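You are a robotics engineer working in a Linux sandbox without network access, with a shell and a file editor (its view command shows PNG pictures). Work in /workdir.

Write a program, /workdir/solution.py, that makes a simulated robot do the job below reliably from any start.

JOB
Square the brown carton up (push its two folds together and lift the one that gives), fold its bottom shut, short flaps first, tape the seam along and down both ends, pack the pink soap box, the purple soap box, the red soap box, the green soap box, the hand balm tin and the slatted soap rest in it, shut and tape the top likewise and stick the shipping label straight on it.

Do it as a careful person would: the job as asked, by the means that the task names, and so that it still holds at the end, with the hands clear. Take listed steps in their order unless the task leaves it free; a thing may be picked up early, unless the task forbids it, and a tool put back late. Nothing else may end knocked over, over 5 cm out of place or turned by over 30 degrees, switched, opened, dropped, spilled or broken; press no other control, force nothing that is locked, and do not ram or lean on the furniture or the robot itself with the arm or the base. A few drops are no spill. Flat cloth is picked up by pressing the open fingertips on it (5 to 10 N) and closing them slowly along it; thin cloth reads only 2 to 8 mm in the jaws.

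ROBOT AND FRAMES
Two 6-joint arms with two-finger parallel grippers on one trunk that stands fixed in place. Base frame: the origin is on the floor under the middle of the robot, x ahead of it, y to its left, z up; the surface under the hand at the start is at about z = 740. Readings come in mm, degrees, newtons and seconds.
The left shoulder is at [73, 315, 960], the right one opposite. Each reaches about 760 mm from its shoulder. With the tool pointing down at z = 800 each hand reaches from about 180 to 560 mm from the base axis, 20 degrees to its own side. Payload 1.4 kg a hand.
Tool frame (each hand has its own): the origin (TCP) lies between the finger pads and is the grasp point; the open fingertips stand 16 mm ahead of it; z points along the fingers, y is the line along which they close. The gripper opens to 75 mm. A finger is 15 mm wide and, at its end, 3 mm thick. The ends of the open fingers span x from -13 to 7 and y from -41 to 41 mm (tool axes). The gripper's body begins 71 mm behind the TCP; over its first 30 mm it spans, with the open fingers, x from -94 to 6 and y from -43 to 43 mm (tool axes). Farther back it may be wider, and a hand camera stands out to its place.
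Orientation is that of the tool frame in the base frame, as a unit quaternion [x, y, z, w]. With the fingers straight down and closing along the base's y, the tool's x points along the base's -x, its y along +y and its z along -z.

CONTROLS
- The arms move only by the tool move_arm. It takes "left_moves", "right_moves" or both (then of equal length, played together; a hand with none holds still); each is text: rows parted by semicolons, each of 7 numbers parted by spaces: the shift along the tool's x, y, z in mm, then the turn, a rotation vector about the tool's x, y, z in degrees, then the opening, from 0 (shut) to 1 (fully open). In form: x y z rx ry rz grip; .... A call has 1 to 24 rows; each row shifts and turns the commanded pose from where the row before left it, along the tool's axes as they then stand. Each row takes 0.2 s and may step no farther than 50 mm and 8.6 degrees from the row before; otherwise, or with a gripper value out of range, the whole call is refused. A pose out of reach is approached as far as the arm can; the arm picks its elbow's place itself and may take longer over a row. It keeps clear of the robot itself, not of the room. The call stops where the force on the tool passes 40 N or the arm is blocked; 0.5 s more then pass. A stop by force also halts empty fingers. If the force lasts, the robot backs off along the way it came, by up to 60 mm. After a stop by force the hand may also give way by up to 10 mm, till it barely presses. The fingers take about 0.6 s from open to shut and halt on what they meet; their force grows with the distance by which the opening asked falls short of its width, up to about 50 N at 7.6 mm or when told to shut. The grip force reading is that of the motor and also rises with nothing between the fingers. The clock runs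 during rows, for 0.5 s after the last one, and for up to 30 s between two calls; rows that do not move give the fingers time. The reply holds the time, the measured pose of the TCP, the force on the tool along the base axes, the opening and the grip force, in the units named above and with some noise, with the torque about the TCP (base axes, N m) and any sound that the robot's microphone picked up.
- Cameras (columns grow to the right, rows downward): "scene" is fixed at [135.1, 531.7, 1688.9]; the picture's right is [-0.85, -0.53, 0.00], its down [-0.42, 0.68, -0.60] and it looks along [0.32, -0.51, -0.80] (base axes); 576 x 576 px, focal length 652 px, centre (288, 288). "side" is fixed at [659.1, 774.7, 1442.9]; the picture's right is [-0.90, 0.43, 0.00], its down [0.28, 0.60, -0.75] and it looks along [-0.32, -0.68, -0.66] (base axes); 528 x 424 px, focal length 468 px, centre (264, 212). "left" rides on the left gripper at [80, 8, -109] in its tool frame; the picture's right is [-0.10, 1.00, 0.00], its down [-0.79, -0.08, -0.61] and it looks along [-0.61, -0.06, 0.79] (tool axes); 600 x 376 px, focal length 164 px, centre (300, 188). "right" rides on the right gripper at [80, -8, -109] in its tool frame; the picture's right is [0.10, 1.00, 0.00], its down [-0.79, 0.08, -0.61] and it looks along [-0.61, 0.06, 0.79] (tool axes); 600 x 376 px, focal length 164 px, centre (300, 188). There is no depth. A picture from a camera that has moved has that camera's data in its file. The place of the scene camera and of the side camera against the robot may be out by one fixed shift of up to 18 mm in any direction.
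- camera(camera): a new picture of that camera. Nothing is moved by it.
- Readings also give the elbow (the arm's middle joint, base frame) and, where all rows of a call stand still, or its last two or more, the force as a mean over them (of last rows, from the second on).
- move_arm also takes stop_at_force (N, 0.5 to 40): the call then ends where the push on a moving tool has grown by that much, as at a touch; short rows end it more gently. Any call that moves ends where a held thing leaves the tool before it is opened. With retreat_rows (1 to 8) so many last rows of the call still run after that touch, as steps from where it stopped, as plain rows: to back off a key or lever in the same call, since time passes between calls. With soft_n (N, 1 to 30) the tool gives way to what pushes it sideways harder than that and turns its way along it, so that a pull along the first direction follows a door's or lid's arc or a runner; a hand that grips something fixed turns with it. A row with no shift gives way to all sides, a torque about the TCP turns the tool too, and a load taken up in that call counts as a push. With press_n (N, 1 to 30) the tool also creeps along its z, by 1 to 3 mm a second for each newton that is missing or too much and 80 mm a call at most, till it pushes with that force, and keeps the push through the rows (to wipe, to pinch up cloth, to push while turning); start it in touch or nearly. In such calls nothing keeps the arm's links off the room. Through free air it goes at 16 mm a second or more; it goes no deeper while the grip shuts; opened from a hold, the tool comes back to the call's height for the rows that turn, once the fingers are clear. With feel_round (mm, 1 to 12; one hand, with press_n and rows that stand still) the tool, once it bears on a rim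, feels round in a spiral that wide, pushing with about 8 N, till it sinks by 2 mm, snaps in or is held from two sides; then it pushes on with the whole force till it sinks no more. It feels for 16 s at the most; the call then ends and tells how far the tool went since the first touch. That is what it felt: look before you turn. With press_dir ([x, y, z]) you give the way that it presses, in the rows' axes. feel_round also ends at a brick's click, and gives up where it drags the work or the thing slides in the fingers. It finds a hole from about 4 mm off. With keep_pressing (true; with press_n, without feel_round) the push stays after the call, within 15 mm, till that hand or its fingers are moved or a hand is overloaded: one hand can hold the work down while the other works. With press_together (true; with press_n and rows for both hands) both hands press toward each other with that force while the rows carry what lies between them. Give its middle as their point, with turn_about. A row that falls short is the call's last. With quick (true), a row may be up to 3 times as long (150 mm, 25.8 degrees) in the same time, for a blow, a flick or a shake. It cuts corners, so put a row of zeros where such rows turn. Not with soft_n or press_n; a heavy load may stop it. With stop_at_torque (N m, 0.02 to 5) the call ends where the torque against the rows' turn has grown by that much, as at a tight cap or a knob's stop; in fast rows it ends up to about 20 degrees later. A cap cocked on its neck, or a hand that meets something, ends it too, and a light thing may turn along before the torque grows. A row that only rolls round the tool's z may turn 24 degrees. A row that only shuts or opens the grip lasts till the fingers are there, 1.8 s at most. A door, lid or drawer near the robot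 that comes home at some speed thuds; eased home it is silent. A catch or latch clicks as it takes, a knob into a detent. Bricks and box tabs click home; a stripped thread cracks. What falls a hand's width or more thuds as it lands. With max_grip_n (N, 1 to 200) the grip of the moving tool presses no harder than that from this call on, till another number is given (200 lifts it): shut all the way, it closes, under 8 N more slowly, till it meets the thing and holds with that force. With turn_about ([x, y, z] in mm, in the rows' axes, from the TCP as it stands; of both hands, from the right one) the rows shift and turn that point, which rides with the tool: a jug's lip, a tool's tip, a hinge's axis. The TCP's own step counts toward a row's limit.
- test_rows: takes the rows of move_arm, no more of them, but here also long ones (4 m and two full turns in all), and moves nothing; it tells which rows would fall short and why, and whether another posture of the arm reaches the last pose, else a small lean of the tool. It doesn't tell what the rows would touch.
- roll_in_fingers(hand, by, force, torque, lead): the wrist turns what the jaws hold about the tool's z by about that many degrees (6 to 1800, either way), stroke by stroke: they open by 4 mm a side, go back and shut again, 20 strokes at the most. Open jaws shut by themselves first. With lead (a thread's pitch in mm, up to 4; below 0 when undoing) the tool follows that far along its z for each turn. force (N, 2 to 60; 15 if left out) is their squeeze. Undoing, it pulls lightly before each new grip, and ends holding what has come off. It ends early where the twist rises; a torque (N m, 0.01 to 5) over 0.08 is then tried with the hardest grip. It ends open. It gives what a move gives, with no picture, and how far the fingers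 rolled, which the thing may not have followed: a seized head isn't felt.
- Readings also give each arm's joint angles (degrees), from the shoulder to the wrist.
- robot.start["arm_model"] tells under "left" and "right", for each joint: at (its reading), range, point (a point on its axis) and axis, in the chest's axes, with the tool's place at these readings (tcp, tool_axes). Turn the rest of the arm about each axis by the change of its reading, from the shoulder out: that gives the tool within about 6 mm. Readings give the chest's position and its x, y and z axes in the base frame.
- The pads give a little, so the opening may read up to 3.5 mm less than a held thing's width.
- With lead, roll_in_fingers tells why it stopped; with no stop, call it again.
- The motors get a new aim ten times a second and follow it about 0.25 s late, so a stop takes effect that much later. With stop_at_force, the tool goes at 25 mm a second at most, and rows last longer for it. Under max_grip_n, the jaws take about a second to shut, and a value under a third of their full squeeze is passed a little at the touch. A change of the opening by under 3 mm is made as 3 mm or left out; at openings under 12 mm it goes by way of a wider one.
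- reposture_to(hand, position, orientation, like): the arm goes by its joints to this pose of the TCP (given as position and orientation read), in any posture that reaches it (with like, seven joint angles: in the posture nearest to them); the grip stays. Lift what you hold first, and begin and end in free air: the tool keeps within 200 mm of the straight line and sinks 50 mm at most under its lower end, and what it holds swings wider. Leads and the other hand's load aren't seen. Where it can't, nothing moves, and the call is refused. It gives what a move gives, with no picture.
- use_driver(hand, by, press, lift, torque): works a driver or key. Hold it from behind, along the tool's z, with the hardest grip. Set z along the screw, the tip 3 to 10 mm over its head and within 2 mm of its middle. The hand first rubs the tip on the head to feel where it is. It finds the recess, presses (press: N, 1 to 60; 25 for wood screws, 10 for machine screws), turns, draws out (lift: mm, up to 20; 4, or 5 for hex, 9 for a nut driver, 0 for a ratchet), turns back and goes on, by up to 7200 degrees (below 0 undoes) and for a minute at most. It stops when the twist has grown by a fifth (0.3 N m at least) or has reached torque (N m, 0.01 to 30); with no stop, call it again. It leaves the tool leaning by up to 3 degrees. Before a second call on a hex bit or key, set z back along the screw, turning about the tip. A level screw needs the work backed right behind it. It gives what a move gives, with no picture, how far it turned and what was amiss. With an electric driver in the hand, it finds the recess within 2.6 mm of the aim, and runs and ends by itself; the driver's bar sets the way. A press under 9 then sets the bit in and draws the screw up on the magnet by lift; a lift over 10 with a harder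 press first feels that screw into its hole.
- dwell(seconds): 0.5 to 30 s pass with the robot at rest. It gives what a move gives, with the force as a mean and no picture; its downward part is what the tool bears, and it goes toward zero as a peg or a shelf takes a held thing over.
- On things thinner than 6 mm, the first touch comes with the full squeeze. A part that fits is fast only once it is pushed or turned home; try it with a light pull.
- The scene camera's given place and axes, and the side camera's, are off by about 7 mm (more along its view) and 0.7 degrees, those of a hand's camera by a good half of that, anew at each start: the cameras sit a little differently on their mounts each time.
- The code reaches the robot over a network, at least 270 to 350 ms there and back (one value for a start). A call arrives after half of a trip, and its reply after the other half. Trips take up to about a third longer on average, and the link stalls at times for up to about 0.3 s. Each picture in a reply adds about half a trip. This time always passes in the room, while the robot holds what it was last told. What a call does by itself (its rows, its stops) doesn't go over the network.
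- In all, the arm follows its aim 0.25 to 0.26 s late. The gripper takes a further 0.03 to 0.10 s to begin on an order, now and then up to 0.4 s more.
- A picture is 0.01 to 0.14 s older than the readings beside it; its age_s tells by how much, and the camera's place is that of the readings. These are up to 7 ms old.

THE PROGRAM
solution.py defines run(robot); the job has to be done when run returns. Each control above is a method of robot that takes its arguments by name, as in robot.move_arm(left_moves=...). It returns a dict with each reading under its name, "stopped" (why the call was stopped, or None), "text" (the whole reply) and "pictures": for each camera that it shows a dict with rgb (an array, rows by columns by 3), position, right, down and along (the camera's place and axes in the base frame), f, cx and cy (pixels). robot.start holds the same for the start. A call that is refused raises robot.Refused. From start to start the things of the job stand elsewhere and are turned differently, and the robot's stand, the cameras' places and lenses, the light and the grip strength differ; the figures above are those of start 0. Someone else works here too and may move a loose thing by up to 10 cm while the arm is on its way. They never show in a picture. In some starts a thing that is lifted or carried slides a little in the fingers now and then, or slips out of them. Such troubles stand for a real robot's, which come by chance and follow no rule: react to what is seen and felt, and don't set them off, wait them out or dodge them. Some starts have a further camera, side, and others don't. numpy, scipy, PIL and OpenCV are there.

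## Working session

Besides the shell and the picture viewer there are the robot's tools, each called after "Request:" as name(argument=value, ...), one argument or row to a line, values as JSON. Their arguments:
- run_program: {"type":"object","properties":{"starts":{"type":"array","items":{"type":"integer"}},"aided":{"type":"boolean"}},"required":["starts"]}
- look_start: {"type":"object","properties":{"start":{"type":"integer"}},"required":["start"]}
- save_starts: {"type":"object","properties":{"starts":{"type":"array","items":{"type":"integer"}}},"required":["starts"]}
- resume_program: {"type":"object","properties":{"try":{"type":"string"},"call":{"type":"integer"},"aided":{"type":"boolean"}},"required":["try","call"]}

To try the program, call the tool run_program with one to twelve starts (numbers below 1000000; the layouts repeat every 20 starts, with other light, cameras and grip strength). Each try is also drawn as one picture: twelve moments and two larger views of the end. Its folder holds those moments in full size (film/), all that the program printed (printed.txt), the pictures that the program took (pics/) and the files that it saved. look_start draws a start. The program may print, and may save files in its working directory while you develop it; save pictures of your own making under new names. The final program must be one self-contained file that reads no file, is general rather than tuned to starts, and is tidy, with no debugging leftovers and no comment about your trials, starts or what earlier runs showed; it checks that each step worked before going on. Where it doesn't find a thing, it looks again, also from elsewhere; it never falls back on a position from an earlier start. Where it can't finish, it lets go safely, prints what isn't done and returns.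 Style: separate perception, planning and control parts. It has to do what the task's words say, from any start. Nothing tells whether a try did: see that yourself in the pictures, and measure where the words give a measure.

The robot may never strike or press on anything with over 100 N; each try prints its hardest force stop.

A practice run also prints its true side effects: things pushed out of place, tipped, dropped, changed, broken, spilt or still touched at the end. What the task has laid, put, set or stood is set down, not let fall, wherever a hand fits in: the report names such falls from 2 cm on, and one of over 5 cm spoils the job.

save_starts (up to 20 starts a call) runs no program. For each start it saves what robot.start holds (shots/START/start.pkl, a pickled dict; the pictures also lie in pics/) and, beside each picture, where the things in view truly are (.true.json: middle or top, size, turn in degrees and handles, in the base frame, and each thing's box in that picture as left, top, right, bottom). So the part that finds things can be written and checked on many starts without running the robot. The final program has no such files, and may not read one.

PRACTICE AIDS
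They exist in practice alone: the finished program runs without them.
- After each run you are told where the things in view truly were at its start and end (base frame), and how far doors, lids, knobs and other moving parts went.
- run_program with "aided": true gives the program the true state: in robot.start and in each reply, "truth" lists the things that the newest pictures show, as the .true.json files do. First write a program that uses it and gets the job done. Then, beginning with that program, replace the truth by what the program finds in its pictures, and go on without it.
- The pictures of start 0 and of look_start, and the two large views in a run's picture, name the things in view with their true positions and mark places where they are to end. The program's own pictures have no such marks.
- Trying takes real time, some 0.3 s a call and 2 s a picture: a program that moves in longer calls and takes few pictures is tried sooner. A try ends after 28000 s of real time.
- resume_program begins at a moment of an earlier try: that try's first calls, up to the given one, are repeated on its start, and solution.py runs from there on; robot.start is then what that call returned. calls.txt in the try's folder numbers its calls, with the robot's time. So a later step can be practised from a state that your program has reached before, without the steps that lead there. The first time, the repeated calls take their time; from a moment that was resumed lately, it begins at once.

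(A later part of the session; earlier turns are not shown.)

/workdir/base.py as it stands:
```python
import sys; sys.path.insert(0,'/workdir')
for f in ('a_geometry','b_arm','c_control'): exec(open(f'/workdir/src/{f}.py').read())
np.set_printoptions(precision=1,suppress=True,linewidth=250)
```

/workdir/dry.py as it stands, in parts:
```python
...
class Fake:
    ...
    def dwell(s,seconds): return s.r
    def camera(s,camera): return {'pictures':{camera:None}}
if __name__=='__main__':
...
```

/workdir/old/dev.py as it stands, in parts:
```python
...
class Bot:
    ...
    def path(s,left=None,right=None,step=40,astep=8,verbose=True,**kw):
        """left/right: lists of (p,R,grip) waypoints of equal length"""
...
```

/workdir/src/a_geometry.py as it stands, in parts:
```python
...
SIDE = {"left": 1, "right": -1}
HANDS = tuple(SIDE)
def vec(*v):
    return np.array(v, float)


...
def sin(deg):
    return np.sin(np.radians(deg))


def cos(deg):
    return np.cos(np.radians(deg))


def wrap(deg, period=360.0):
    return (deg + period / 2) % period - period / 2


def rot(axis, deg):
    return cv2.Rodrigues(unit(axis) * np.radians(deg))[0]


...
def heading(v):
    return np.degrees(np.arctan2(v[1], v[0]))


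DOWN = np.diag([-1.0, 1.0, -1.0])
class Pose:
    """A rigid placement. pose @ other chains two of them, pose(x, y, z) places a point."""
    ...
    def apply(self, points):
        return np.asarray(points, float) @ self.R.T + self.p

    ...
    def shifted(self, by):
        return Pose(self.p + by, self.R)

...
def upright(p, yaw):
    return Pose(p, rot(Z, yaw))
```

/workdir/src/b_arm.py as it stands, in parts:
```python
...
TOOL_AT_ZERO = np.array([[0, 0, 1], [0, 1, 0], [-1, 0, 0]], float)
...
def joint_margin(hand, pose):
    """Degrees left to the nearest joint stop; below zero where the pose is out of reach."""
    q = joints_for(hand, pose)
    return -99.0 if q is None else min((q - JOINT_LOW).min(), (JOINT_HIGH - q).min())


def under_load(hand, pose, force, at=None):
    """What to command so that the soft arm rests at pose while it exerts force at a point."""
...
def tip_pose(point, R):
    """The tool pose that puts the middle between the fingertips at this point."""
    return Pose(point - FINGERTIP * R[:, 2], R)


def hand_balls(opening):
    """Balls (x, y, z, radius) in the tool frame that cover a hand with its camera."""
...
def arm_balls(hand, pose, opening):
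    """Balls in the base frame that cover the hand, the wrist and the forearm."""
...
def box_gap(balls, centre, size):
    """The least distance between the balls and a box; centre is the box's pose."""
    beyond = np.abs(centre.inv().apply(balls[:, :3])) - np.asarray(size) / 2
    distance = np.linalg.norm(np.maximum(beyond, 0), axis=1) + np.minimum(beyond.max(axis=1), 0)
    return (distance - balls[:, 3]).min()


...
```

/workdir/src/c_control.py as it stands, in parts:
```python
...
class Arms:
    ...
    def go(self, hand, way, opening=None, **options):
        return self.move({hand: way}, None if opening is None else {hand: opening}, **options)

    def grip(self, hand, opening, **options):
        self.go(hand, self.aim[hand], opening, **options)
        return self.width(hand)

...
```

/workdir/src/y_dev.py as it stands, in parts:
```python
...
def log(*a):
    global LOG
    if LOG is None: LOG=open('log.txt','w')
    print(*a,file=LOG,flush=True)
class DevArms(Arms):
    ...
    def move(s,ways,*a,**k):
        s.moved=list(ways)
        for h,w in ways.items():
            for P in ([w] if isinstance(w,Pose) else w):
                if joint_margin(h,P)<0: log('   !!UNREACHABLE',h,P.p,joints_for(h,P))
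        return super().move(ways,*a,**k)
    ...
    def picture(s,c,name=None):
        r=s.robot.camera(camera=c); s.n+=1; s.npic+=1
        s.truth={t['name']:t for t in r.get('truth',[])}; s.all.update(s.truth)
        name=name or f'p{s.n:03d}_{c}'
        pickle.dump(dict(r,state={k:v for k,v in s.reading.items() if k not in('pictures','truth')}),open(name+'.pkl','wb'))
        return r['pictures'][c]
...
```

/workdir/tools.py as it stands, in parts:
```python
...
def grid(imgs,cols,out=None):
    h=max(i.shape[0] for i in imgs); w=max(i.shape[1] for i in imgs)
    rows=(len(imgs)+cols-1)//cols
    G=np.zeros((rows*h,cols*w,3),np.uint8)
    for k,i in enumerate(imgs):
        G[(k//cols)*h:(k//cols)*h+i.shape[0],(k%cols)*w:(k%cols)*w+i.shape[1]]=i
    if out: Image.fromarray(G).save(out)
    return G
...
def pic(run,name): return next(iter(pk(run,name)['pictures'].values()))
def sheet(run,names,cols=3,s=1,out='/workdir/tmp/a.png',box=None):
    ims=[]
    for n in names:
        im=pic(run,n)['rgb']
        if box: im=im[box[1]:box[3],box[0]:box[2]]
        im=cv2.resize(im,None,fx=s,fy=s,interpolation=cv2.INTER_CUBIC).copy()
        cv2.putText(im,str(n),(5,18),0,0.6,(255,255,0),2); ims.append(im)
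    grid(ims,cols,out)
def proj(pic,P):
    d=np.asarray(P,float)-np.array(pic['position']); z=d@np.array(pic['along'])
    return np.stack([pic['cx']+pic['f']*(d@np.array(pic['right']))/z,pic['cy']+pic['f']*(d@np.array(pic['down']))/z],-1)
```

```bash
cd /workdir
cat > tmp/q2.py <<'E'
exec(open('/workdir/base.py').read())
def finger_pts(op):
    # outline of fingers + body (tool frame)
    pts=[]
    for t in np.linspace(0,1,12):
        for x0,x1 in ((7,6),(-13,-94)):
            z=16-t*80; x=x0+(x1-x0)*t
            for s in (1,-1): pts+= [(x,s*op/2,z,0),(x,s*(op/2+3+t*22),z,0)]
    return np.array(pts)
for x0,x1 in ((430,400),(430,350),(430,300),(400,330)):
  for zoff in (-40,0,30):
    out=[]
    for p0 in (10,20,30,40):
        m=99;g=99;gp=99;ms=[]
        for h in HANDS:
          s=SIDE[h]
          for t in (0,.25,.5,.75,1):
            th=90*t; C=Pose((x0+(x1-x0)*t,0,740+131*sin(th)+83*cos(th)),rot(Y,th))
            R=C.R@rot(Y,p0)@TOOL_AT_ZERO; P=tip_pose(C(-131+25,s*112,zoff),R)
            Ps=[P]+([P.shifted(-X*35)] if t==0 else [])
            for P in Ps:
              mm=joint_margin(h,P); ms.append(round(mm))
              B=np.vstack([arm_balls(h,P,30)[len(hand_balls(0)):],arm_balls(h,P,30)[:17],np.c_[P.apply(finger_pts(30)[:,:3]),np.zeros(96)]])
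              g=min(g,box_gap(B,C@Pose((0,0,82)),(262,227,3)),box_gap(B,C@Pose((0,0,-82)),(262,227,3)))
              gp=min(gp,box_gap(B,Pose((30,0,850)),(200,900,60)),(B[:,2]-B[:,3]).min()-740)
        out.append((p0,min(ms[:2]),ms[5],round(g),round(gp)))
    print(x0,x1,zoff,out)
E
python3 tmp/q2.py
```

```text
430 400 -40 [(10, -16, -12, 34, -43), (20, 11, -28, 19, -26), (30, 14, -99, -1, 5), (40, 19, -99, -15, -3)]
430 400 0 [(10, -3, -99, 16, -19), (20, 11, -99, 3, 9), (30, 16, -99, -1, -13), (40, 22, -99, -1, -12)]
430 400 30 [(10, 6, -99, 3, 9), (20, 12, -99, 1, -10), (30, 19, -99, -1, -13), (40, 25, -99, -1, -12)]
430 350 -40 [(10, -16, -4, 34, -43), (20, 11, -14, 19, -26), (30, 14, -25, -1, 5), (40, 19, -36, -15, -3)]
430 350 0 [(10, -3, -10, 16, -19), (20, 11, -24, 3, 9), (30, 16, -99, -1, -13), (40, 22, -99, -1, -12)]
430 350 30 [(10, 6, -17, 3, 9), (20, 12, -99, 1, -10), (30, 19, -99, -1, -13), (40, 25, -99, -1, -12)]
430 300 -40 [(10, -16, 0, 34, -43), (20, 11, -8, 19, -26), (30, 14, -16, -1, 5), (40, 19, -23, -15, -3)]
430 300 0 [(10, -3, -3, 16, -19), (20, 11, -13, 3, 9), (30, 16, -23, -1, -13), (40, 22, -33, -1, -12)]
430 300 30 [(10, 6, -7, 3, 9), (20, 12, -18, 1, -10), (30, 19, -31, -1, -13), (40, 25, -99, -1, -12)]
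400 330 -40 [(10, -9, -3, 34, -59), (20, 11, -11, 19, -31), (30, 13, -21, -1, -7), (40, 17, -30, -15, -6)]
400 330 0 [(10, 6, -7, 16, -23), (20, 11, -18, 3, -12), (30, 16, -31, -1, -20), (40, 20, -99, -1, -42)]
400 330 30 [(10, 7, -12, 3, -11), (20, 12, -28, 1, -25), (30, 19, -99, -1, -43), (40, 24, -99, -1, -32)]
```

```bash
cd /workdir && cat > tmp/q3.py <<'E'
exec(open('/workdir/base.py').read())
res=[]
for h in HANDS:
 s=SIDE[h]
 for roll in (90,-90):
  for hd in (20,30,40,50,60):
   for py in (-60,-30,0,30,60):
    for p0 in (0,10):
     for end in (80,):
      x0,x1=410,370
      R0=rot(Y,p0)@rot(Z,-s*hd)@rot(X,roll)@TOOL_AT_ZERO
      C=Pose((x0,0,823.5)); P0=tip_pose(C(-131+35,py,82),R0)
      ms=[];g=99
      for P,op in ((P0.shifted(-X*50),50),(P0,50)):
        ms.append(joint_margin(h,P)); B=arm_balls(h,P,op)
        g=min(g,*[box_gap(B,C@Pose((0,k*112,0)),(262,3,165)) for k in (1,-1)])
        gp=box_gap(B,Pose((30,0,850)),(200,900,60)); g=min(g,gp)
      tip0=P0(0,0,16)
      for t in (.33,.66,1):
        tip=tip0+(vec(x1+70,py,1000)-tip0)*vec(t,t,min(1,t*1.5))
        ms.append(joint_margin(h,tip_pose(tip,rot(Y,end*t)@R0)))
      res.append((round(min(min(ms),g)),h,roll,hd,py,p0,np.round(ms),round(g)))
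res.sort(key=lambda r:-r[0])
for r in res[:14]: print(r)
for r in [r for r in res if r[2]!=res[0][2] and r[1]==res[0][1]][:3]: print(r)
E
python3 tmp/q3.py
```

```text
(2, 'left', 90, 30, 0, 10, array([ 8.,  6., 39., 50.,  5.]), 2)
(2, 'left', 90, 40, -60, 10, array([ 6.,  7., 43., 60., 18.]), 2)
(2, 'right', -90, 30, 0, 10, array([ 8.,  6., 39., 50.,  5.]), 2)
(2, 'right', -90, 40, 60, 10, array([ 6.,  7., 43., 60., 18.]), 2)
(1, 'left', 90, 30, 30, 10, array([ 3.,  1., 34., 50.,  7.]), 2)
(1, 'right', -90, 30, -30, 10, array([ 3.,  1., 34., 50.,  7.]), 2)
(-3, 'left', 90, 20, 60, 10, array([11.,  7., 36., 42., -3.]), 3)
(-3, 'left', 90, 50, -60, 10, array([-3., -1., 37., 67., 36.]), -1)
(-3, 'right', -90, 20, -60, 10, array([11.,  7., 36., 42., -3.]), 3)
(-3, 'right', -90, 50, 60, 10, array([-3., -1., 37., 67., 36.]), -1)
(-4, 'left', 90, 40, 0, 10, array([-4., -4., 32., 60., 20.]), 2)
(-4, 'left', -90, 20, 0, 10, array([ 2., -1., -1., -4., -1.]), 7)
(-4, 'right', 90, 20, 0, 10, array([ 2., -1., -1., -4., -1.]), 7)
(-4, 'right', -90, 40, 0, 10, array([-4., -4., 32., 60., 20.]), 2)
(-4, 'left', -90, 20, 0, 10, array([ 2., -1., -1., -4., -1.]), 7)
(-6, 'left', -90, 30, -30, 10, array([-6., -4.,  2., -4., -3.]), 8)
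(-7, 'left', -90, 20, -30, 10, array([ 8.,  5., -3., -7., -4.]), 16)
```

```bash
cd /workdir && sed -i 's/for p0 in (0,10):/for p0 in (20,30):/; s/for end in (80,):/for end in (90-p0,):/; s/for hd in (20,30,40,50,60)/for hd in (0,10,20,30,40,50)/; s/for h in HANDS:/for h in ("right",):/' tmp/q3.py && python3 tmp/q3.py
```

```text
(12, 'right', -90, 40, 0, 30, array([15., 19., 43., 52., 20.]), 12)
(12, 'right', -90, 40, 60, 30, array([28., 31., 53., 52., 18.]), 12)
(9, 'right', -90, 40, -30, 30, array([ 9., 13., 38., 51., 19.]), 38)
(9, 'right', -90, 40, 60, 20, array([25., 27., 48., 56., 18.]), 9)
(8, 'right', -90, 30, -60, 30, array([11., 14., 41., 42.,  8.]), 26)
(8, 'right', -90, 40, 0, 20, array([11., 15., 37., 56., 20.]), 8)
(8, 'right', -90, 50, 0, 30, array([ 8., 13., 36., 57., 33.]), 11)
(7, 'right', -90, 30, -30, 20, array([12., 14., 39., 46.,  7.]), 23)
(7, 'right', -90, 30, -30, 30, array([17., 20., 45., 42.,  7.]), 40)
(6, 'right', -90, 30, -60, 20, array([ 6.,  8., 35., 46.,  8.]), 23)
(5, 'right', -90, 30, 0, 20, array([19., 21., 44., 46.,  5.]), 17)
(5, 'right', -90, 30, 0, 30, array([24., 26., 50., 42.,  5.]), 21)
(5, 'right', -90, 40, -30, 20, array([ 5.,  8., 33., 55., 19.]), 23)
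(5, 'right', -90, 50, 0, 20, array([ 5., 10., 32., 59., 33.]), 10)
(1, 'right', 90, 30, -30, 30, array([1., 7., 3., 2., 5.]), 10)
(0, 'right', 90, 20, -30, 20, array([ 0.,  6., -0., -0.,  3.]), 18)
(-3, 'right', 90, 30, -60, 30, array([-3.,  3.,  7.,  7.,  9.]), 2)
```

```bash
cd /workdir && cat >> src/y_dev.py <<'E'
    def carton(s,name=None,c='scene',more=()):
        """true carton pose (x: bottom->top, y: to left wall, z: to back wall) and a compact log"""
        s.picture(c,name); T=dict(s.truth)
        for k in more: s.picture(k,name and name+k[:2]); T.update(s.truth)
        A=[];B=[]
        W={'front':(0,-81.7),'back':(0,81.7),'left':(111.7,0),'right':(-111.7,0)}
        for w,(y,z) in W.items():
            t=T.get('brown carton' if w=='front' else f'brown carton {w} wall')
            if t: A.append((0,y,z)); B.append(t['centre'])
            for e,k in (('bottom',-1),('top',1)):
                t=T.get(f'brown carton {w} {e} flap')
                if t: A.append((k*(46.5 if y else 50.5),y,z)); B.append(t['pivot'])
        A=np.array(A,float);B=np.array(B,float); C=None; txt=''
        if len(A)>=3:
            R=Rotation.align_vectors(B-B.mean(0),A-A.mean(0))[0].as_matrix(); C=Pose(B.mean(0)-R@A.mean(0),R)
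            txt=f"p={C.p} yaw={wrap(heading(R[:,1])-90):.1f} th={heading((-R[2,0],R[2,2]))and np.degrees(np.arctan2(-R[2,0],R[2,2])):.0f} roll={np.degrees(np.arcsin(R[2,1])):.0f} res={np.abs(C.apply(A)-B).max():.0f}"
        s.flaps={''.join(w[0] for w in k[13:].split()).upper():v['now'] for k,v in sorted(T.items()) if 'carton' in k and 'now' in v}
        log(f'   [{s.n}] carton',name or '',txt,' '.join(f'{k}={v:.0f}' for k,v in s.flaps.items() if abs(v)>=1 and k not in('BW','RW')))
        return C
E
cat > exp.py <<'E'
def tumble(b,C,goal,far=131):
    h='right'; Q=rot(Z,wrap(heading(C.R[:,1])-90)); py=-15; p0=28
    R0=rot(Y,p0)@rot(Z,38)@rot(X,-90)@TOOL_AT_ZERO
    tip0=C.p+Q@vec(-131+38,py,70)
    P0=tip_pose(tip0,Q@R0)
    back=-Q@X*65
    b.go(h,[P0.shifted(back+Z*60),P0.shifted(back)],60); b.go(h,P0,step=15); b.picture(h,'h0')
    b.grip(h,0); b.carton('t0')
    def way(t,z):
        x=tip0[0]+(goal[0]+82-tip0[0])*t
        return tip_pose(vec(x,tip0[1]+(goal[1]+py-tip0[1])*t,z),rot(Y,(90-p0)*t)@R0)
    z1=740+far+131-38
    for i,(t,z) in enumerate(((.2,tip0[2]+50),(.5,z1+30),(1,z1+75))):
        P=way(t,z)
        if t==1: P=P.shifted(-X*70)
        b.go(h,P,step=20); b.carton(f't{i+1}')
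    for i,(dx,dz) in enumerate(((-70,60),(-50,50),(-25,30),(0,3))):
        b.go(h,way(1,z1+dz).shifted(X*dx),step=15); b.carton(f'u{i}')
    b.grip(h,40); b.carton('u4')
    b.go(h,b.aim[h].shifted(vec(0,-40,50))); return b.carton('u5')
def run(robot):
    b=DevArms(robot)
    b.move({'right':tip_pose(vec(330,-230,980),DOWN),'left':tip_pose(vec(300,300,950),DOWN)})
    C=b.carton('a') or upright((389,-54,823.5),0)
    tumble(b,C,(370,0))
E
cat >> dry.py <<'E'
E
sed -i "s/    def camera(s,camera): return {'pictures':{camera:None}}/    def camera(s,camera): return {'pictures':{camera:None}}/" dry.py; ./mk && python3 dry.py 14 46
```

```text
   !!UNREACHABLE right [219.9 -78.9 899.4] [ 82.4 -17.4 175.1 -39.9 -37.5 -54.1]
min arm gap (246, 68.5) min joint margin (0, 64.9) time 70.9
```

```bash
cd /workdir && sed -i 's/back=-Q@X\*65/back=-Q@X*55/' exp.py && ./mk && python3 dry.py 14 46
```

```text
   !!UNREACHABLE right [229.9 -78.9 899.4] [ 78.8 -16.3 175.1 -42.2 -34.2 -56.1]
min arm gap (246, 68.3) min joint margin (0, 64.9) time 70.7
```

Request:
resume_program(
  try="014_start3",
  call=46,
  aided=true,
)

```text
start 3: the program ran to its end; ended at 89 s after 25 calls; force stops 0; side effects: none; picture: runs/024_start3/film.png
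truly, at the start (base frame, mm): pink soap box middle [342.0, 325.0, 766.0], turned -79.0 degrees; brown carton inside top [344.0, 58.0, 823.0], turned -88.0 degrees; purple soap box middle [355.0, 236.0, 766.0], turned -81.0 degrees; red soap box middle [454.0, 340.0, 766.0], turned -83.0 degrees; green soap box middle [467.0, 251.0, 766.0], turned -85.0 degrees; hand balm tin middle [553.0, 356.0, 763.0], turned -82.0 degrees; slatted soap rest middle [581.0, 267.0, 760.0], turned 8.0 degrees; shipping label middle [521.0, -464.0, 826.0], turned -95.0 degrees; brown carton back bottom flap middle [302.0, -103.0, 751.0], turned to 0.0 degrees (shut 90.0, open 0.0); brown carton back wall middle [394.0, -100.0, 751.0], turned to 178.0 degrees (shut 90.0, open 0.0); brown carton front bottom flap middle [297.0, 57.0, 742.0], turned to 0.0 degrees (shut 90.0, open 0.0); brown carton left bottom flap middle [300.0, 87.0, 748.0], turned to 0.0 degrees (shut 90.0, open 0.0); brown carton right wall middle [395.0, -130.0, 745.0], turned to 2.0 degrees (shut 90.0, open 0.0); order board middle [460.0, 296.0, 745.0], turned -82.0 degrees; brown carton left wall middle [388.0, 90.0, 748.0], turned to 2.0 degrees (shut 90.0, open 0.0); brown carton back top flap middle [485.0, -97.0, 751.0], turned to 0.0 degrees (shut 90.0, open 0.0)
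truly, at the end (base frame, mm): brown carton middle [291.0, -2.0, 871.0], turned -89.0 degrees; pink soap box middle [342.0, 325.0, 766.0], turned -79.0 degrees; brown carton inside top [373.0, 0.0, 916.0], turned -89.0 degrees; purple soap box middle [355.0, 236.0, 766.0], turned -81.0 degrees; red soap box middle [454.0, 340.0, 766.0], turned -83.0 degrees; green soap box middle [467.0, 251.0, 766.0], turned -85.0 degrees; hand balm tin middle [553.0, 356.0, 763.0], turned -82.0 degrees; slatted soap rest middle [581.0, 267.0, 760.0], turned 8.0 degrees; shipping label middle [521.0, -464.0, 826.0], turned -95.0 degrees; brown carton back bottom flap middle [460.0, -8.0, 962.0], turned to -7.6 degrees (shut 90.0, open 0.0); brown carton right bottom flap middle [375.0, -117.0, 959.0], turned to -0.0 degrees (shut 90.0, open 0.0); brown carton back wall middle [455.0, -8.0, 871.0], turned to 93.3 degrees (shut 90.0, open 0.0); brown carton right wall middle [375.0, -117.0, 871.0], turned to 86.7 degrees (shut 90.0, open 0.0); brown carton front bottom flap middle [292.0, -2.0, 963.0], turned to 0.7 degrees (shut 90.0, open 0.0); brown carton left bottom flap middle [371.0, 107.0, 959.0], turned to 0.0 degrees (shut 90.0, open 0.0); brown carton left wall middle [371.0, 107.0, 871.0], turned to 86.7 degrees (shut 90.0, open 0.0)
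truly, parts that move: brown carton back bottom flap turns from 90 (shut) to 0 (open) degrees: 0 at the start, -26.8 to 0 on the way, -7.6 at the end; brown carton back wall turns from 90 (shut) to 0 (open) degrees: 178 at the start, 90.6 to 178 on the way, 93.3 at the end; brown carton front bottom flap turns from 90 (shut) to 0 (open) degrees: 0 at the start, 0 to 0.7 on the way, 0.7 at the end; brown carton left bottom flap turns from 90 (shut) to 0 (open) degrees: 0 at the start, 0 to 0 on the way, 0 at the end; brown carton right wall turns from 90 (shut) to 0 (open) degrees: 2 at the start, 2 to 89.4 on the way, 86.7 at the end; brown carton left wall turns from 90 (shut) to 0 (open) degrees: 2 at the start, 2 to 89.4 on the way, 86.7 at the end; brown carton back top flap turns from 90 (shut) to 0 (open) degrees: 0 at the start, 0 to 0 on the way, 0 at the end; brown carton right top flap turns from 90 (shut) to 0 (open) degrees: -0 at the start, -0 to -0 on the way, -0 at the end
```

```bash
cd /workdir && ./lg | cut -c1-200; python3 -c "
from tools import *
import glob
n=int(sorted(glob.glob('runs/*'))[-1][5:8])
sheet(n,['t0','t1','t2','t3','u0','u1','u3','u5'],4,.8,box=(80,80,480,480))"
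```

```text
/workdir/runs/024_start3
[1] r t=62.7 p=[ 329.5 -229.4 995.7] e=[-0.5 0.6 -0.3] r=[0.3 0.6 0.2] F=[2.6 1.4 0.7] w=49.9
[1] l t=62.7 p=[302.3 300.5 965.8] e=[ 2.3 0.5 -0.2] r=[ 0.2 0. -0.1] F=[-0.2 -0.8 -0.7] w=0.0
 [2] carton a p=[388.7 -58.3 824. ] yaw=0.4 th=-0 roll=1 res=3 
 !!UNREACHABLE right [229.7 -84.3 899.9] [ 78.2 -19. 176.3 -41. -33.4 -56.7]
[3] r t=67.7 p=[226.6 -83.9 904.8] e=[-3.1 0.4 4.9] r=[ 0.4 0.4 -0.1] F=[ 0.1 -0.5 1.5] w=60.1
 TEXT[3] ['right hand out of reach, approached as far as the arm can: row 18 (row 18: joint 3 at its end (1 is at the shoulder); short by 5.0 mm and 0.0 degrees)']
[4] r t=69.4 p=[285.7 -83.3 901.8] e=[1. 0.6 1.9] r=[-0.2 -0. -0. ] F=[-1.5 -0.9 1.5] w=60.1
[6] r t=71.3 p=[295. -77. 928.4] e=[10.3 6.9 28.5] r=[ 3.5 -5.1 -0.4] F=[-1.1 0.1 3.7] w=2.9
 [7] carton t0 p=[389.4 -55.1 823.6] yaw=0.1 th=0 roll=1 res=2 BBF=-21 LW=89
[8] r t=73.6 p=[324.6 -68.7 964.9] e=[ 7.2 3.3 12.8] r=[ 1.5 -2.7 -0.7] F=[0.4 0.5 0.5] w=2.9
 [9] carton t1 p=[396.5 -50.9 841.4] yaw=-0.8 th=10 roll=-1 res=1 BBF=-27 LW=89
[10] r t=75.8 p=[ 375.2 -50.8 1014.4] e=[7.8 3.5 9.6] r=[ 0.7 -2.6 0.1] F=[-0.8 -1.2 -0.4] w=2.9
 [11] carton t2 p=[399. -33.4 876.7] yaw=-0.1 th=32 roll=-2 res=1 BBF=-25
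[12] r t=77.9 p=[ 383.5 -24.9 1050.9] e=[ 1.5 -0. -0.7] r=[-0.7 -0.5 0.4] F=[-3. -1.4 -3.5] w=2.6
 [13] carton t3 p=[313.9 -5.9 941.4] yaw=-0.1 th=79 roll=-3 res=3 BBF=-12
[14] r t=79.5 p=[ 383.3 -24.8 1035. ] e=[ 1.3 0.1 -1.6] r=[-0.9 -0.1 0.4] F=[ 2.9 2. -0.3] w=2.6
 [15] carton u0 p=[312.6 -6.8 924.8] yaw=0.0 th=79 roll=-3 res=3 BBF=-12
[16] r t=81.3 p=[ 403.8 -25.7 1027. ] e=[ 1.8 -0.8 0.4] r=[-0.8 -0.5 0.2] F=[-3.5 -0.2 -1.7] w=2.6
 [17] carton u1 p=[333.7 -6.1 917. ] yaw=-0.2 th=79 roll=-3 res=3 BBF=-12
[18] r t=83.2 p=[ 427.8 -25.3 1006.2] e=[ 0.8 -0.4 -0.4] r=[-0.6 -0.2 0.2] F=[-0.2 -0.5 -0.5] w=2.6
 [19] carton u2 p=[357.1 -5.2 896.9] yaw=-0.3 th=79 roll=-3 res=3 BBF=-12
[20] r t=85.2 p=[452.4 -23.1 981.4] e=[0.4 1.8 1.8] r=[0.2 0.2 0.1] F=[-4.9 -1.4 -1.6] w=2.6
 [21] carton u3 p=[374.1 -1.2 881. ] yaw=-0.1 th=85 roll=-2 res=2 BBF=-6
[22] r t=86.9 p=[453.3 -22.3 981.2] e=[1.3 2.6 1.6] r=[-0. -0. 0.1] F=[-2.5 -0.5 -0.7] w=39.6
 [23] carton u4 p=[373. -5. 871.2] yaw=-0.1 th=90 roll=0 res=3 BBF=-8 LW=87
[24] r t=88.7 p=[ 454.2 -63.2 1030.4] e=[2.2 1.7 0.8] r=[-0.3 -0.1 -0. ] F=[-1. 0.5 -0.9] w=39.6
 [25] carton u5 p=[373. -5. 871.2] yaw=-0.1 th=90 roll=0 res=3 BBF=-8 LW=87
```

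View /workdir/tmp/a.png

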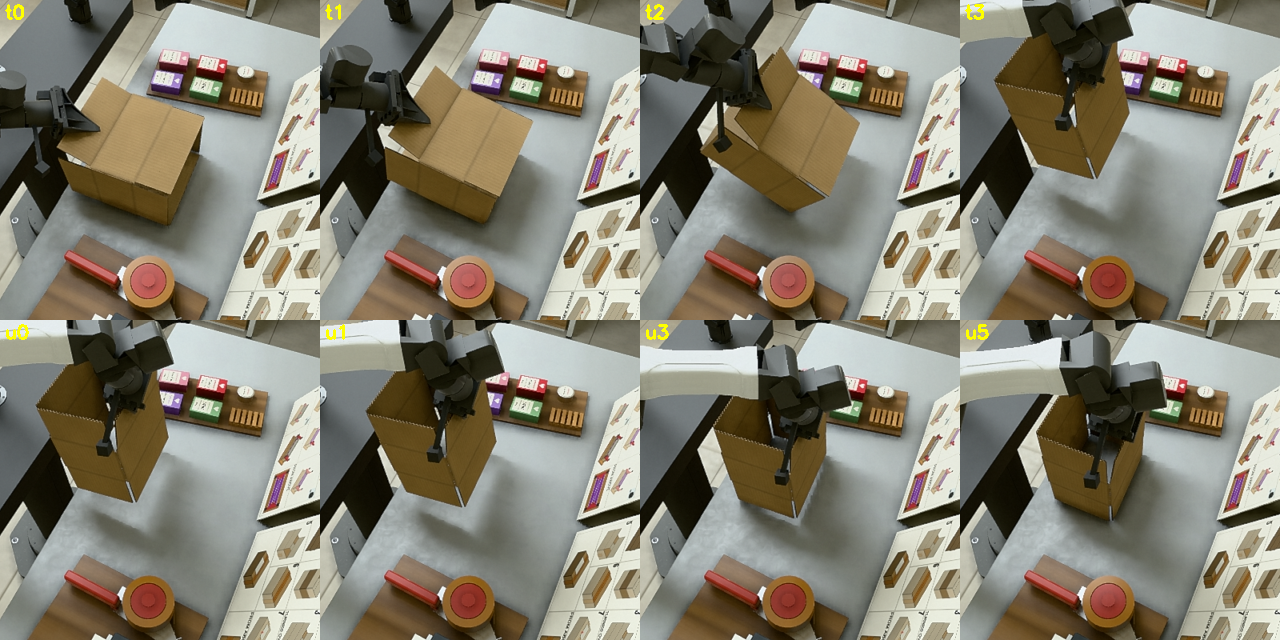

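```bash
cd /workdir && cp exp.py old/tumble1.py
cat > tmp/g1.py <<'E'
exec(open('/workdir/base.py').read())
def gun(W,y,z,lam):
    R=W.R@rot(X,-lam)@np.c_[-Z,-Y,-X]
    return Pose(W(0,y,z)-R@vec(232,-32,0),R)
print(np.linalg.det(np.c_[-Z,-Y,-X]), gun(Pose(),0,0,30).p)
res=[]
for gam in (0,15,30):
 for gx in (0,30):
  Tg=Pose((gx,0,0),rot(Y,-gam)@np.diag([1.,-1,-1]))
  for psi in (0,15,30,45,60,75):
   for xc in (300,340,380,420):
    for yc in (-60,0,60):
     W=upright((xc,yc,740),psi); m=[]
     for top in (185,106):
      for y,z,lam in ((-150,top-50,0),(-128,top-50,0),(-128,top+14,5),(0,top+14,25),(128,top+14,40),(128,top-80,50),(150,top-70,15)):
        m.append(joint_margin('right',gun(W,y,z,lam)@Tg))
     res.append((round(min(m)),gam,gx,psi,xc,yc,np.round(m).astype(int)))
print(Tg.R[:,2])
res.sort(key=lambda r:-r[0])
for psi in (0,15,30,45,60,75):
  for r in [r for r in res if r[3]==psi][:4]: print(r)
E
python3 tmp/g1.py
```

```text
1.0 [  0.   88.3 216.9]
[ 0.5  0.  -0.9]
(16, 0, 0, 0, 420, -60, array([32, 32, 49, 29, 18, 17, 22, 16, 18, 31, 29, 18, 17, 22]))
(12, 0, 30, 0, 420, -60, array([25, 26, 41, 30, 19, 18, 23, 12, 13, 25, 30, 19, 18, 23]))
(11, 0, 0, 0, 380, -60, array([28, 28, 45, 23, 14, 13, 18, 11, 12, 27, 23, 14, 13, 18]))
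(7, 0, 0, 0, 340, -60, array([25, 26, 43, 17, 10, 10, 13,  7,  8, 24, 17, 10, 10, 13]))
(25, 0, 0, 15, 420, 0, array([40, 40, 55, 40, 27, 25, 32, 27, 27, 39, 40, 27, 25, 32]))
(24, 0, 0, 15, 420, -60, array([38, 37, 52, 45, 28, 26, 35, 24, 24, 35, 45, 28, 26, 35]))
(23, 0, 30, 15, 420, 0, array([34, 35, 48, 42, 28, 26, 32, 23, 24, 33, 42, 28, 26, 32]))
(20, 0, 0, 15, 380, 0, array([34, 35, 50, 35, 22, 21, 27, 20, 20, 33, 35, 22, 21, 27]))
(34, 0, 0, 30, 420, 0, array([50, 48, 61, 58, 37, 35, 46, 35, 35, 45, 49, 37, 34, 35]))
(34, 0, 0, 30, 420, 60, array([53, 53, 65, 54, 36, 34, 43, 36, 36, 50, 51, 36, 34, 42]))
(30, 0, 0, 30, 380, 60, array([46, 45, 59, 49, 32, 30, 38, 34, 33, 43, 49, 32, 30, 38]))
(28, 0, 0, 30, 380, 0, array([42, 41, 54, 52, 32, 30, 40, 30, 28, 38, 47, 32, 30, 34]))
(36, 15, 30, 45, 420, -60, array([46, 48, 52, 60, 43, 36, 49, 46, 48, 52, 43, 43, 36, 36]))
(36, 15, 30, 45, 420, 0, array([54, 57, 61, 68, 42, 36, 60, 54, 57, 61, 52, 42, 36, 49]))
(35, 15, 30, 45, 420, 60, array([62, 65, 69, 68, 41, 35, 57, 62, 62, 69, 64, 41, 35, 57]))
(34, 15, 0, 45, 420, -60, array([46, 48, 53, 67, 41, 34, 55, 46, 48, 53, 48, 41, 34, 41]))
(41, 15, 0, 60, 420, 60, array([47, 49, 53, 79, 52, 45, 65, 47, 49, 53, 62, 52, 41, 52]))
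(39, 15, 0, 60, 380, 60, array([49, 51, 55, 75, 46, 39, 62, 49, 51, 55, 57, 46, 39, 50]))
(37, 15, 0, 60, 380, 0, array([41, 43, 47, 66, 46, 38, 52, 41, 43, 47, 48, 46, 38, 37]))
(37, 15, 30, 60, 380, 60, array([49, 51, 55, 68, 49, 42, 57, 49, 51, 55, 52, 49, 37, 45]))
(33, 30, 30, 75, 340, 60, array([41, 46, 33, 60, 41, 34, 60, 46, 48, 52, 59, 41, 34, 46]))
(32, 15, 0, 75, 340, 60, array([38, 39, 43, 67, 39, 32, 50, 38, 39, 43, 49, 39, 32, 35]))
(31, 30, 30, 75, 340, 0, array([38, 42, 32, 58, 39, 31, 51, 41, 42, 46, 51, 39, 31, 35]))
(30, 15, 0, 75, 380, 60, array([36, 37, 41, 71, 47, 39, 52, 36, 37, 41, 53, 45, 30, 37]))
```

```bash
cd /workdir && cat > exp.py <<'E'
def run(robot):
    b=DevArms(robot)
    W=upright((373,-5,740),0); hz=177.5
    def T(h,a,r,lean=30,F=0):
        s=SIDE[h]; R=W.R@rot(X,-s*lean)@rot(Z,-s*90)@DOWN
        out=vec(0,s*cos(a),sin(a)); along=vec(0,-s*sin(a),cos(a))
        pt=W.apply(vec(0,s*111.7,hz)+r*along+2*out)
        return under_load(h,Pose(pt-R@vec(-3,0,16),R),-F*(W.R@out),pt)
    b.go('right',tip_pose(vec(400,-120,1030),b.aim['right'].R))
    b.move({h:T(h,-45,110) for h in HANDS},{h:40 for h in HANDS})
    b.move({h:T(h,-25,62) for h in HANDS}); b.carton('f0')
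    for top in (90,115,135):
        b.move({h:[T(h,a,58,F=max(0,min(a,50))/12) for a in np.arange(0 if top==90 else 30,top+1,15.)]+[T(h,top,58,F=4)] for h in HANDS},step=15); b.carton(f'f{top}')
        b.move({h:[T(h,a,58) for a in np.arange(top,20,-20.)]+[T(h,15,65)] for h in HANDS},step=20); b.carton(f'b{top}')
    b.move({h:T(h,-30,110) for h in HANDS}); b.dwell(10); b.carton('e')
E
./mk && python3 dry.py 24
```

```text
min arm gap (27, 95.3) min joint margin (7, 107.9) time 107.9
```

Request:
resume_program(
  try="024_start3",
  call=71,
  aided=true,
)

```text
start 3: the program ran to its end; ended at 132 s after 19 calls; force stops 0; side effects: none; picture: runs/025_start3/film.png
truly, at the start (base frame, mm): pink soap box middle [342.0, 325.0, 766.0], turned -79.0 degrees; brown carton inside top [344.0, 58.0, 823.0], turned -88.0 degrees; purple soap box middle [355.0, 236.0, 766.0], turned -81.0 degrees; red soap box middle [454.0, 340.0, 766.0], turned -83.0 degrees; green soap box middle [467.0, 251.0, 766.0], turned -85.0 degrees; hand balm tin middle [553.0, 356.0, 763.0], turned -82.0 degrees; slatted soap rest middle [581.0, 267.0, 760.0], turned 8.0 degrees; shipping label middle [521.0, -464.0, 826.0], turned -95.0 degrees; brown carton back bottom flap middle [302.0, -103.0, 751.0], turned to 0.0 degrees (shut 90.0, open 0.0); brown carton back wall middle [394.0, -100.0, 751.0], turned to 178.0 degrees (shut 90.0, open 0.0); brown carton front bottom flap middle [297.0, 57.0, 742.0], turned to 0.0 degrees (shut 90.0, open 0.0); brown carton left bottom flap middle [300.0, 87.0, 748.0], turned to 0.0 degrees (shut 90.0, open 0.0); brown carton right wall middle [395.0, -130.0, 745.0], turned to 2.0 degrees (shut 90.0, open 0.0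); order board middle [460.0, 296.0, 745.0], turned -82.0 degrees; brown carton left wall middle [388.0, 90.0, 748.0], turned to 2.0 degrees (shut 90.0, open 0.0); brown carton back top flap middle [485.0, -97.0, 751.0], turned to 0.0 degrees (shut 90.0, open 0.0)
truly, at the end (base frame, mm): brown carton middle [297.0, -11.0, 871.0], turned -86.0 degrees; pink soap box middle [342.0, 325.0, 766.0], turned -79.0 degrees; brown carton inside top [378.0, -5.0, 916.0], turned -86.0 degrees; purple soap box middle [355.0, 236.0, 766.0], turned -81.0 degrees; red soap box middle [454.0, 340.0, 766.0], turned -83.0 degrees; green soap box middle [467.0, 251.0, 766.0], turned -85.0 degrees; hand balm tin middle [553.0, 356.0, 763.0], turned -82.0 degrees; slatted soap rest middle [581.0, 267.0, 760.0], turned 8.0 degrees; shipping label middle [521.0, -464.0, 826.0], turned -95.0 degrees; brown carton right bottom flap middle [385.0, -80.0, 924.0], turned to 82.5 degrees (shut 90.0, open 0.0); brown carton left bottom flap middle [372.0, 63.0, 924.0], turned to 82.1 degrees (shut 90.0, open 0.0); brown carton right wall middle [386.0, -120.0, 871.0], turned to 87.6 degrees (shut 90.0, open 0.0); brown carton left wall middle [371.0, 103.0, 871.0], turned to 87.6 degrees (shut 90.0, open 0.0); brown carton front bottom flap middle [296.0, -11.0, 963.0], turned to -1.2 degrees (shut 90.0, open 0.0); brown carton back bottom flap middle [468.0, -5.0, 962.0], turned to -11.3 degrees (shut 90.0, open 0.0); brown carton right top flap middle [386.0, -120.0, 784.0], turned to 0.0 degrees (shut 90.0, open 0.0)
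truly, parts that move: brown carton back bottom flap turns from 90 (shut) to 0 (open) degrees: 0 at the start, -26.8 to 0 on the way, -11.3 at the end; brown carton back wall turns from 90 (shut) to 0 (open) degrees: 178 at the start, 90.6 to 178 on the way, 92.4 at the end; brown carton front bottom flap turns from 90 (shut) to 0 (open) degrees: 0 at the start, -1.2 to 0.7 on the way, -1.2 at the end; brown carton left bottom flap turns from 90 (shut) to 0 (open) degrees: 0 at the start, 0 to 149.3 on the way, 82.1 at the end; brown carton right wall turns from 90 (shut) to 0 (open) degrees: 2 at the start, 2 to 89.4 on the way, 87.6 at the end; brown carton left wall turns from 90 (shut) to 0 (open) degrees: 2 at the start, 2 to 88.7 on the way, 87.6 at the end; brown carton back top flap turns from 90 (shut) to 0 (open) degrees: 0 at the start, 0 to 0 on the way, 0 at the end; brown carton right top flap turns from 90 (shut) to 0 (open) degrees: -0 at the start, -0 to -0 on the way, 0 at the end
```

```bash
cd /workdir && tail -2 runs/024_start3/calls.txt | cut -c1-150; ./lg | cut -c1-200; cat > sh <<'E'
#!/usr/bin/env python3
import sys,glob
sys.path.insert(0,'/workdir')
from tools import *
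n=int(sorted(glob.glob('/workdir/runs/*'))[-1].split('/')[-1][:3])
a=sys.argv[1:]
kw=dict(x.split('=') for x in a if '=' in x); names=[x for x in a if '=' not in x]
sheet(int(kw.get('run',n)),names,int(kw.get('c',4)),float(kw.get('s',.8)),box=eval(kw['box']) if 'box' in kw else None)
E
chmod +x sh; ./sh f0 f90 b90 f115 b115 f135 b135 e box=80,60,480,460
```

```text
70 88.7 s move_arm
71 89.0 s camera
/workdir/runs/025_start3
[1] r t=90.7 p=[ 400.3 -130.7 1042.3] e=[ 0.4 -0.9 -0.4] r=[-0.1 0.4 0.1] F=[3.4 1. 0.8] w=39.6
[2] l t=94.0 p=[ 371.4 197. 1005.8] e=[-1.6 0.5 -0.4] r=[ 0. -0.2 -0.1] F=[-2.4 0.7 -1.8] w=40.0
[2] r t=94.0 p=[ 371.7 -205.5 1005.4] e=[-1.3 1. -0.8] r=[ 0.7 0.4 -0.1] F=[1.7 0.1 0.6] w=39.6
[3] l t=95.3 p=[370.3 143.8 985.9] e=[-2.7 -1.5 0.7] r=[-0.3 -0.1 -0.2] F=[-1.5 0.9 -1.6] w=40.0
[3] r t=95.3 p=[ 371.4 -154.7 984. ] e=[-1.6 0.6 -1.2] r=[ 0.7 -0. 0.2] F=[2.5 0.1 0.6] w=39.6
 [4] carton f0 p=[373.2 -4.6 871.4] yaw=0.3 th=90 roll=0 res=4 BBF=-8 LW=87
[5] l t=99.7 p=[371.3 65.1 931.1] e=[0.9 1.7 3.3] r=[-0.1 -0.8 0.2] F=[0.4 1.5 5.5] w=39.8
[5] r t=99.7 p=[369.2 -75.5 930. ] e=[-1.2 -2.2 2.1] r=[-0.4 0.1 -0.2] F=[-2.1 -2.2 3.8] w=39.6
 [6] carton f90 p=[379.1 -7.3 871.3] yaw=3.5 th=90 roll=-0 res=2 BBF=-11 FBF=-1 LBF=102 LW=88 RBF=108
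[7] l t=102.6 p=[370.4 103.1 991.4] e=[-2.6 0.7 -1.8] r=[0.3 0. 0.1] F=[-1.5 0. -1.1] w=40.0
[7] r t=102.6 p=[ 372.2 -111.9 992.2] e=[-0.8 0.5 -1. ] r=[0.1 0.5 0.2] F=[ 0. -0.4 -0.6] w=39.6
 [8] carton b90 p=[378.6 -7.7 871.3] yaw=3.7 th=90 roll=0 res=2 BBF=-11 FBF=-1 LBF=54 LW=87 RBF=57
[9] l t=106.7 p=[368.7 63. 906.9] e=[-0.7 -9.6 4.8] r=[-2.7 -0.6 -0.4] F=[ 0.1 -2.3 3.6] w=40.0
[9] r t=106.7 p=[373.2 -72.5 907.1] e=[ 3.8 10. 4.9] r=[ 2.8 -0.8 1. ] F=[-0.1 2. 3.4] w=39.6
 [10] carton f115 p=[378.4 -7.4 871.2] yaw=3.8 th=90 roll=-0 res=3 FBF=-1 LBF=128 LW=88 RBF=129
[11] l t=110.3 p=[369.7 102.1 991.5] e=[-3.3 -0.3 -1.7] r=[ 0.5 -0. -0.2] F=[-0.9 -0.4 -0.6] w=40.0
[11] r t=110.3 p=[ 372.5 -112.4 990.7] e=[-0.5 0. -2.5] r=[ 0.3 0.3 -0. ] F=[ 0. 0.3 -0.8] w=39.6
 [12] carton b115 p=[377.9 -8.3 871.3] yaw=3.7 th=90 roll=-0 res=2 BBF=-11 FBF=-1 LBF=68 LW=88 RBF=69
[13] l t=115.1 p=[367.9 74.8 889.8] e=[ -1.1 -11.2 4.7] r=[-2.8 -0.4 -0.5] F=[ 1.6 -3.7 6.6] w=40.0
[13] r t=115.1 p=[371.1 -86.3 889.6] e=[2. 9.5 4.4] r=[ 2.9 -0.5 0.8] F=[1.2 2.2 3. ] w=39.6
 [14] carton f135 p=[377.8 -8.4 871.2] yaw=4.1 th=90 roll=-0 res=3 LBF=149 LW=88 RBF=152
[15] l t=119.1 p=[370.8 102.7 991.2] e=[-2.2 0.3 -2. ] r=[ 0.3 -0.1 -0.1] F=[-0.1 -0.1 0.2] w=40.0
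[15] r t=119.1 p=[ 372.1 -112.2 992.1] e=[-0.9 0.2 -1.1] r=[0.3 0.3 0. ] F=[-0.9 0. -0.9] w=39.6
 [16] carton b135 p=[378.5 -8.5 871.2] yaw=3.1 th=0 roll=-0 res=2 BBF=-11 FBF=-1 LBF=82 LW=88 RBF=82
[17] l t=120.9 p=[ 371. 173.2 1022.7] e=[-2. -0.8 -1.4] r=[ 0.3 -0.1 -0.1] F=[-2.7 -0.7 -1.8] w=40.0
[17] r t=120.9 p=[ 372.4 -185.3 1020.9] e=[-0.6 -1.3 -3.2] r=[0.3 0.3 0. ] F=[ 1. 1.4 -1.3] w=39.6
[18] l t=131.7 p=[ 371.5 173.6 1023.7] e=[-1.5 -0.4 -0.4] r=[ 0.3 -0.2 -0. ] F=[ 0.7 -0.4 0.1] w=40.0
[18] r t=131.7 p=[ 372.6 -185.8 1021.5] e=[-0.4 -1.8 -2.6] r=[ 0.3 0.3 -0. ] F=[-0.3 0.1 -0.3] w=39.6
 [19] carton e p=[378.7 -8.2 871.4] yaw=3.3 th=90 roll=0 res=3 BBF=-11 FBF=-1 LBF=82 LW=88 RBF=82
```

View /workdir/tmp/a.png

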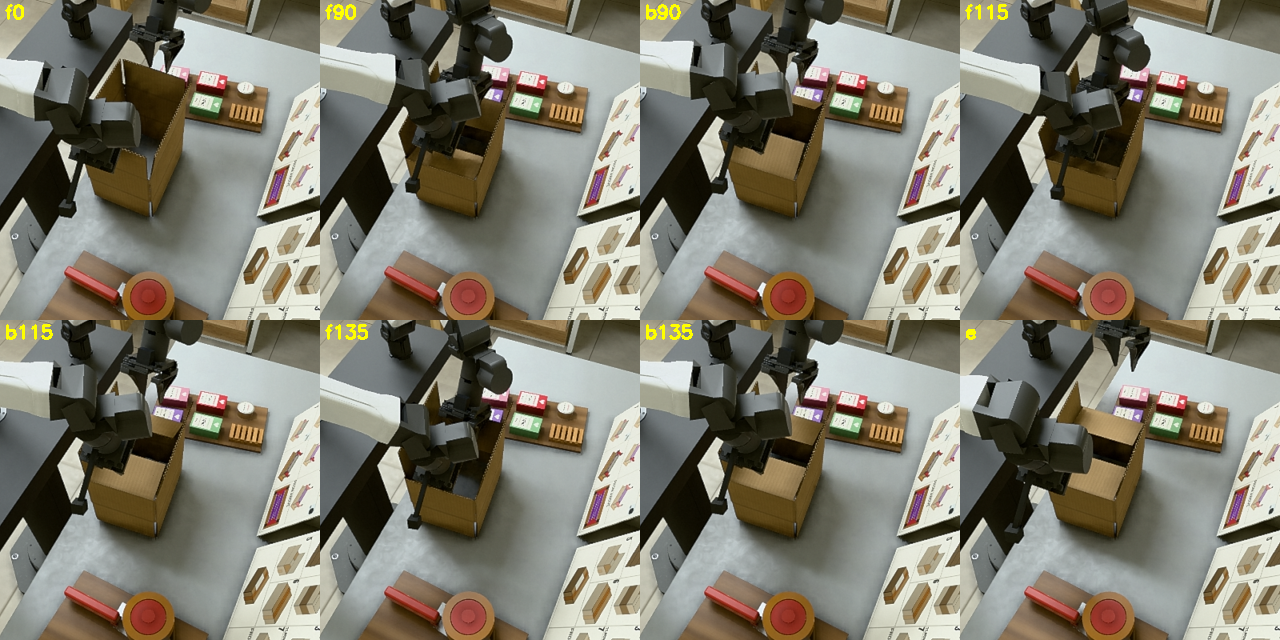

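```bash
cd /workdir && cp exp.py old/short1.py
sed -i 's/for gam in (0,15,30)/for gam in (15,25,35,45)/; s/for psi in (0,15,30,45,60,75)/for psi in (75,82,90)/g; s/for xc in (300,340,380,420)/for xc in (340,380,420)/' tmp/g1.py && sed -i 's/\[:4\]: print/[:8]: print/' tmp/g1.py && python3 tmp/g1.py
```

```text
1.0 [  0.   88.3 216.9]
[ 0.7  0.  -0.7]
(36, 25, 30, 75, 380, 60, array([41, 43, 36, 68, 49, 41, 57, 42, 43, 46, 59, 49, 38, 42]))
(35, 25, 30, 75, 340, 60, array([43, 44, 45, 67, 41, 35, 55, 43, 44, 48, 54, 41, 35, 40]))
(32, 15, 0, 75, 340, 60, array([38, 39, 43, 67, 39, 32, 50, 38, 39, 43, 49, 39, 32, 35]))
(31, 25, 0, 75, 340, 60, array([43, 44, 36, 61, 38, 31, 59, 43, 44, 49, 59, 38, 31, 46]))
(30, 15, 0, 75, 380, 60, array([36, 37, 41, 71, 47, 39, 52, 36, 37, 41, 53, 45, 30, 37]))
(28, 25, 0, 75, 340, 0, array([37, 39, 34, 58, 35, 28, 52, 37, 39, 42, 51, 35, 28, 35]))
(27, 25, 30, 75, 340, 0, array([37, 39, 42, 64, 39, 31, 46, 37, 39, 42, 46, 39, 27, 30]))
(25, 15, 30, 75, 340, 60, array([38, 39, 42, 61, 43, 36, 44, 38, 39, 42, 45, 41, 25, 31]))
(29, 25, 30, 82, 340, 60, array([38, 39, 36, 67, 42, 34, 51, 38, 39, 43, 53, 42, 29, 36]))
(24, 15, 0, 82, 340, 60, array([32, 33, 36, 67, 40, 31, 46, 32, 33, 36, 49, 38, 24, 31]))
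(22, 15, 0, 82, 380, 60, array([31, 32, 33, 63, 49, 30, 48, 31, 32, 34, 53, 37, 22, 33]))
(21, 25, 0, 82, 340, 0, array([29, 34, 23, 57, 35, 25, 49, 33, 34, 37, 51, 35, 21, 32]))
(20, 15, 30, 82, 340, 60, array([32, 33, 36, 61, 44, 28, 40, 32, 33, 36, 44, 33, 20, 26]))
(18, 15, 30, 82, 380, 60, array([31, 32, 34, 61, 48, 26, 42, 31, 32, 34, 49, 33, 18, 29]))
(16, 25, 30, 82, 340, 0, array([33, 34, 33, 63, 39, 27, 43, 33, 34, 37, 46, 33, 16, 26]))
(12, 15, 0, 82, 340, 0, array([26, 27, 30, 60, 37, 23, 39, 26, 27, 30, 42, 29, 12, 22]))
(12, 15, 0, 90, 340, 60, array([27, 27, 30, 56, 43, 22, 43, 27, 27, 30, 49, 31, 12, 27]))
(10, 15, 30, 90, 340, 60, array([27, 27, 30, 54, 42, 18, 37, 27, 27, 30, 45, 26, 10, 23]))
(1, 15, 0, 90, 340, 0, array([21, 22, 24, 47, 40, 15, 37, 21, 22, 24, 43, 24,  1, 20]))
(-3, 15, 30, 90, 340, 0, array([21, 22, 24, 45, 37, 10, 31, 21, 22, 24, 39, 19, -3, 14]))
(-6, 15, 0, 90, 340, -60, array([17, 17, 18, 34, 31, 11, 35, 17, 17, 18, 34, 22, -6, 16]))
(-99, 15, 0, 90, 380, -60, array([-99, -99, -99,  30,  30,  10,  38,  16,  16,  18,  30,  22,  -8,  19]))
(-99, 15, 0, 90, 380, 0, array([-99,  21, -99,  41,  43,  13,  40,  20,  21,  23,  41,  24,  -2,  23]))
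(-99, 15, 0, 90, 380, 60, array([-99, -99, -99,  50,  48,  21,  46,  25,  26,  28,  50,  30,  10,  30]))
```

```bash
cd /workdir && cat >> tools.py <<'E'
def ortho(pic,z,x0,x1,y0,y1,s=1.0):
    """top view at height z: up = +x, left = +y"""
    xs=np.arange(x1,x0,-1/s); ys=np.arange(y1,y0,-1/s)
    P=np.stack([*np.meshgrid(xs,ys,indexing='ij'),np.full((len(xs),len(ys)),z)],-1)
    uv=proj(pic,P).astype(np.float32)-.5
    im=cv2.remap(pic['rgb'],uv[...,0],uv[...,1],cv2.INTER_CUBIC).copy()
    for x in range(int(np.ceil(x0/100))*100,x1,100): cv2.line(im,(0,int((x1-x)*s)),(8,int((x1-x)*s)),(0,255,255),1); cv2.putText(im,str(x),(10,int((x1-x)*s)+4),0,.4,(0,255,255),1)
    for y in range(int(np.ceil(y0/100))*100,y1,100): cv2.line(im,(int((y1-y)*s),0),(int((y1-y)*s),8),(0,255,255),1); cv2.putText(im,str(y),(int((y1-y)*s)-14,20),0,.4,(0,255,255),1)
    return im
E
python3 -c "
from tools import *
grid([ortho(pic(4,'a9'),751,200,720,-680,-180,1.1),ortho(pic(25,'e'),751,200,720,-680,-180,1.1)],2,'tmp/a.png')"
```

```text
(no output)
```

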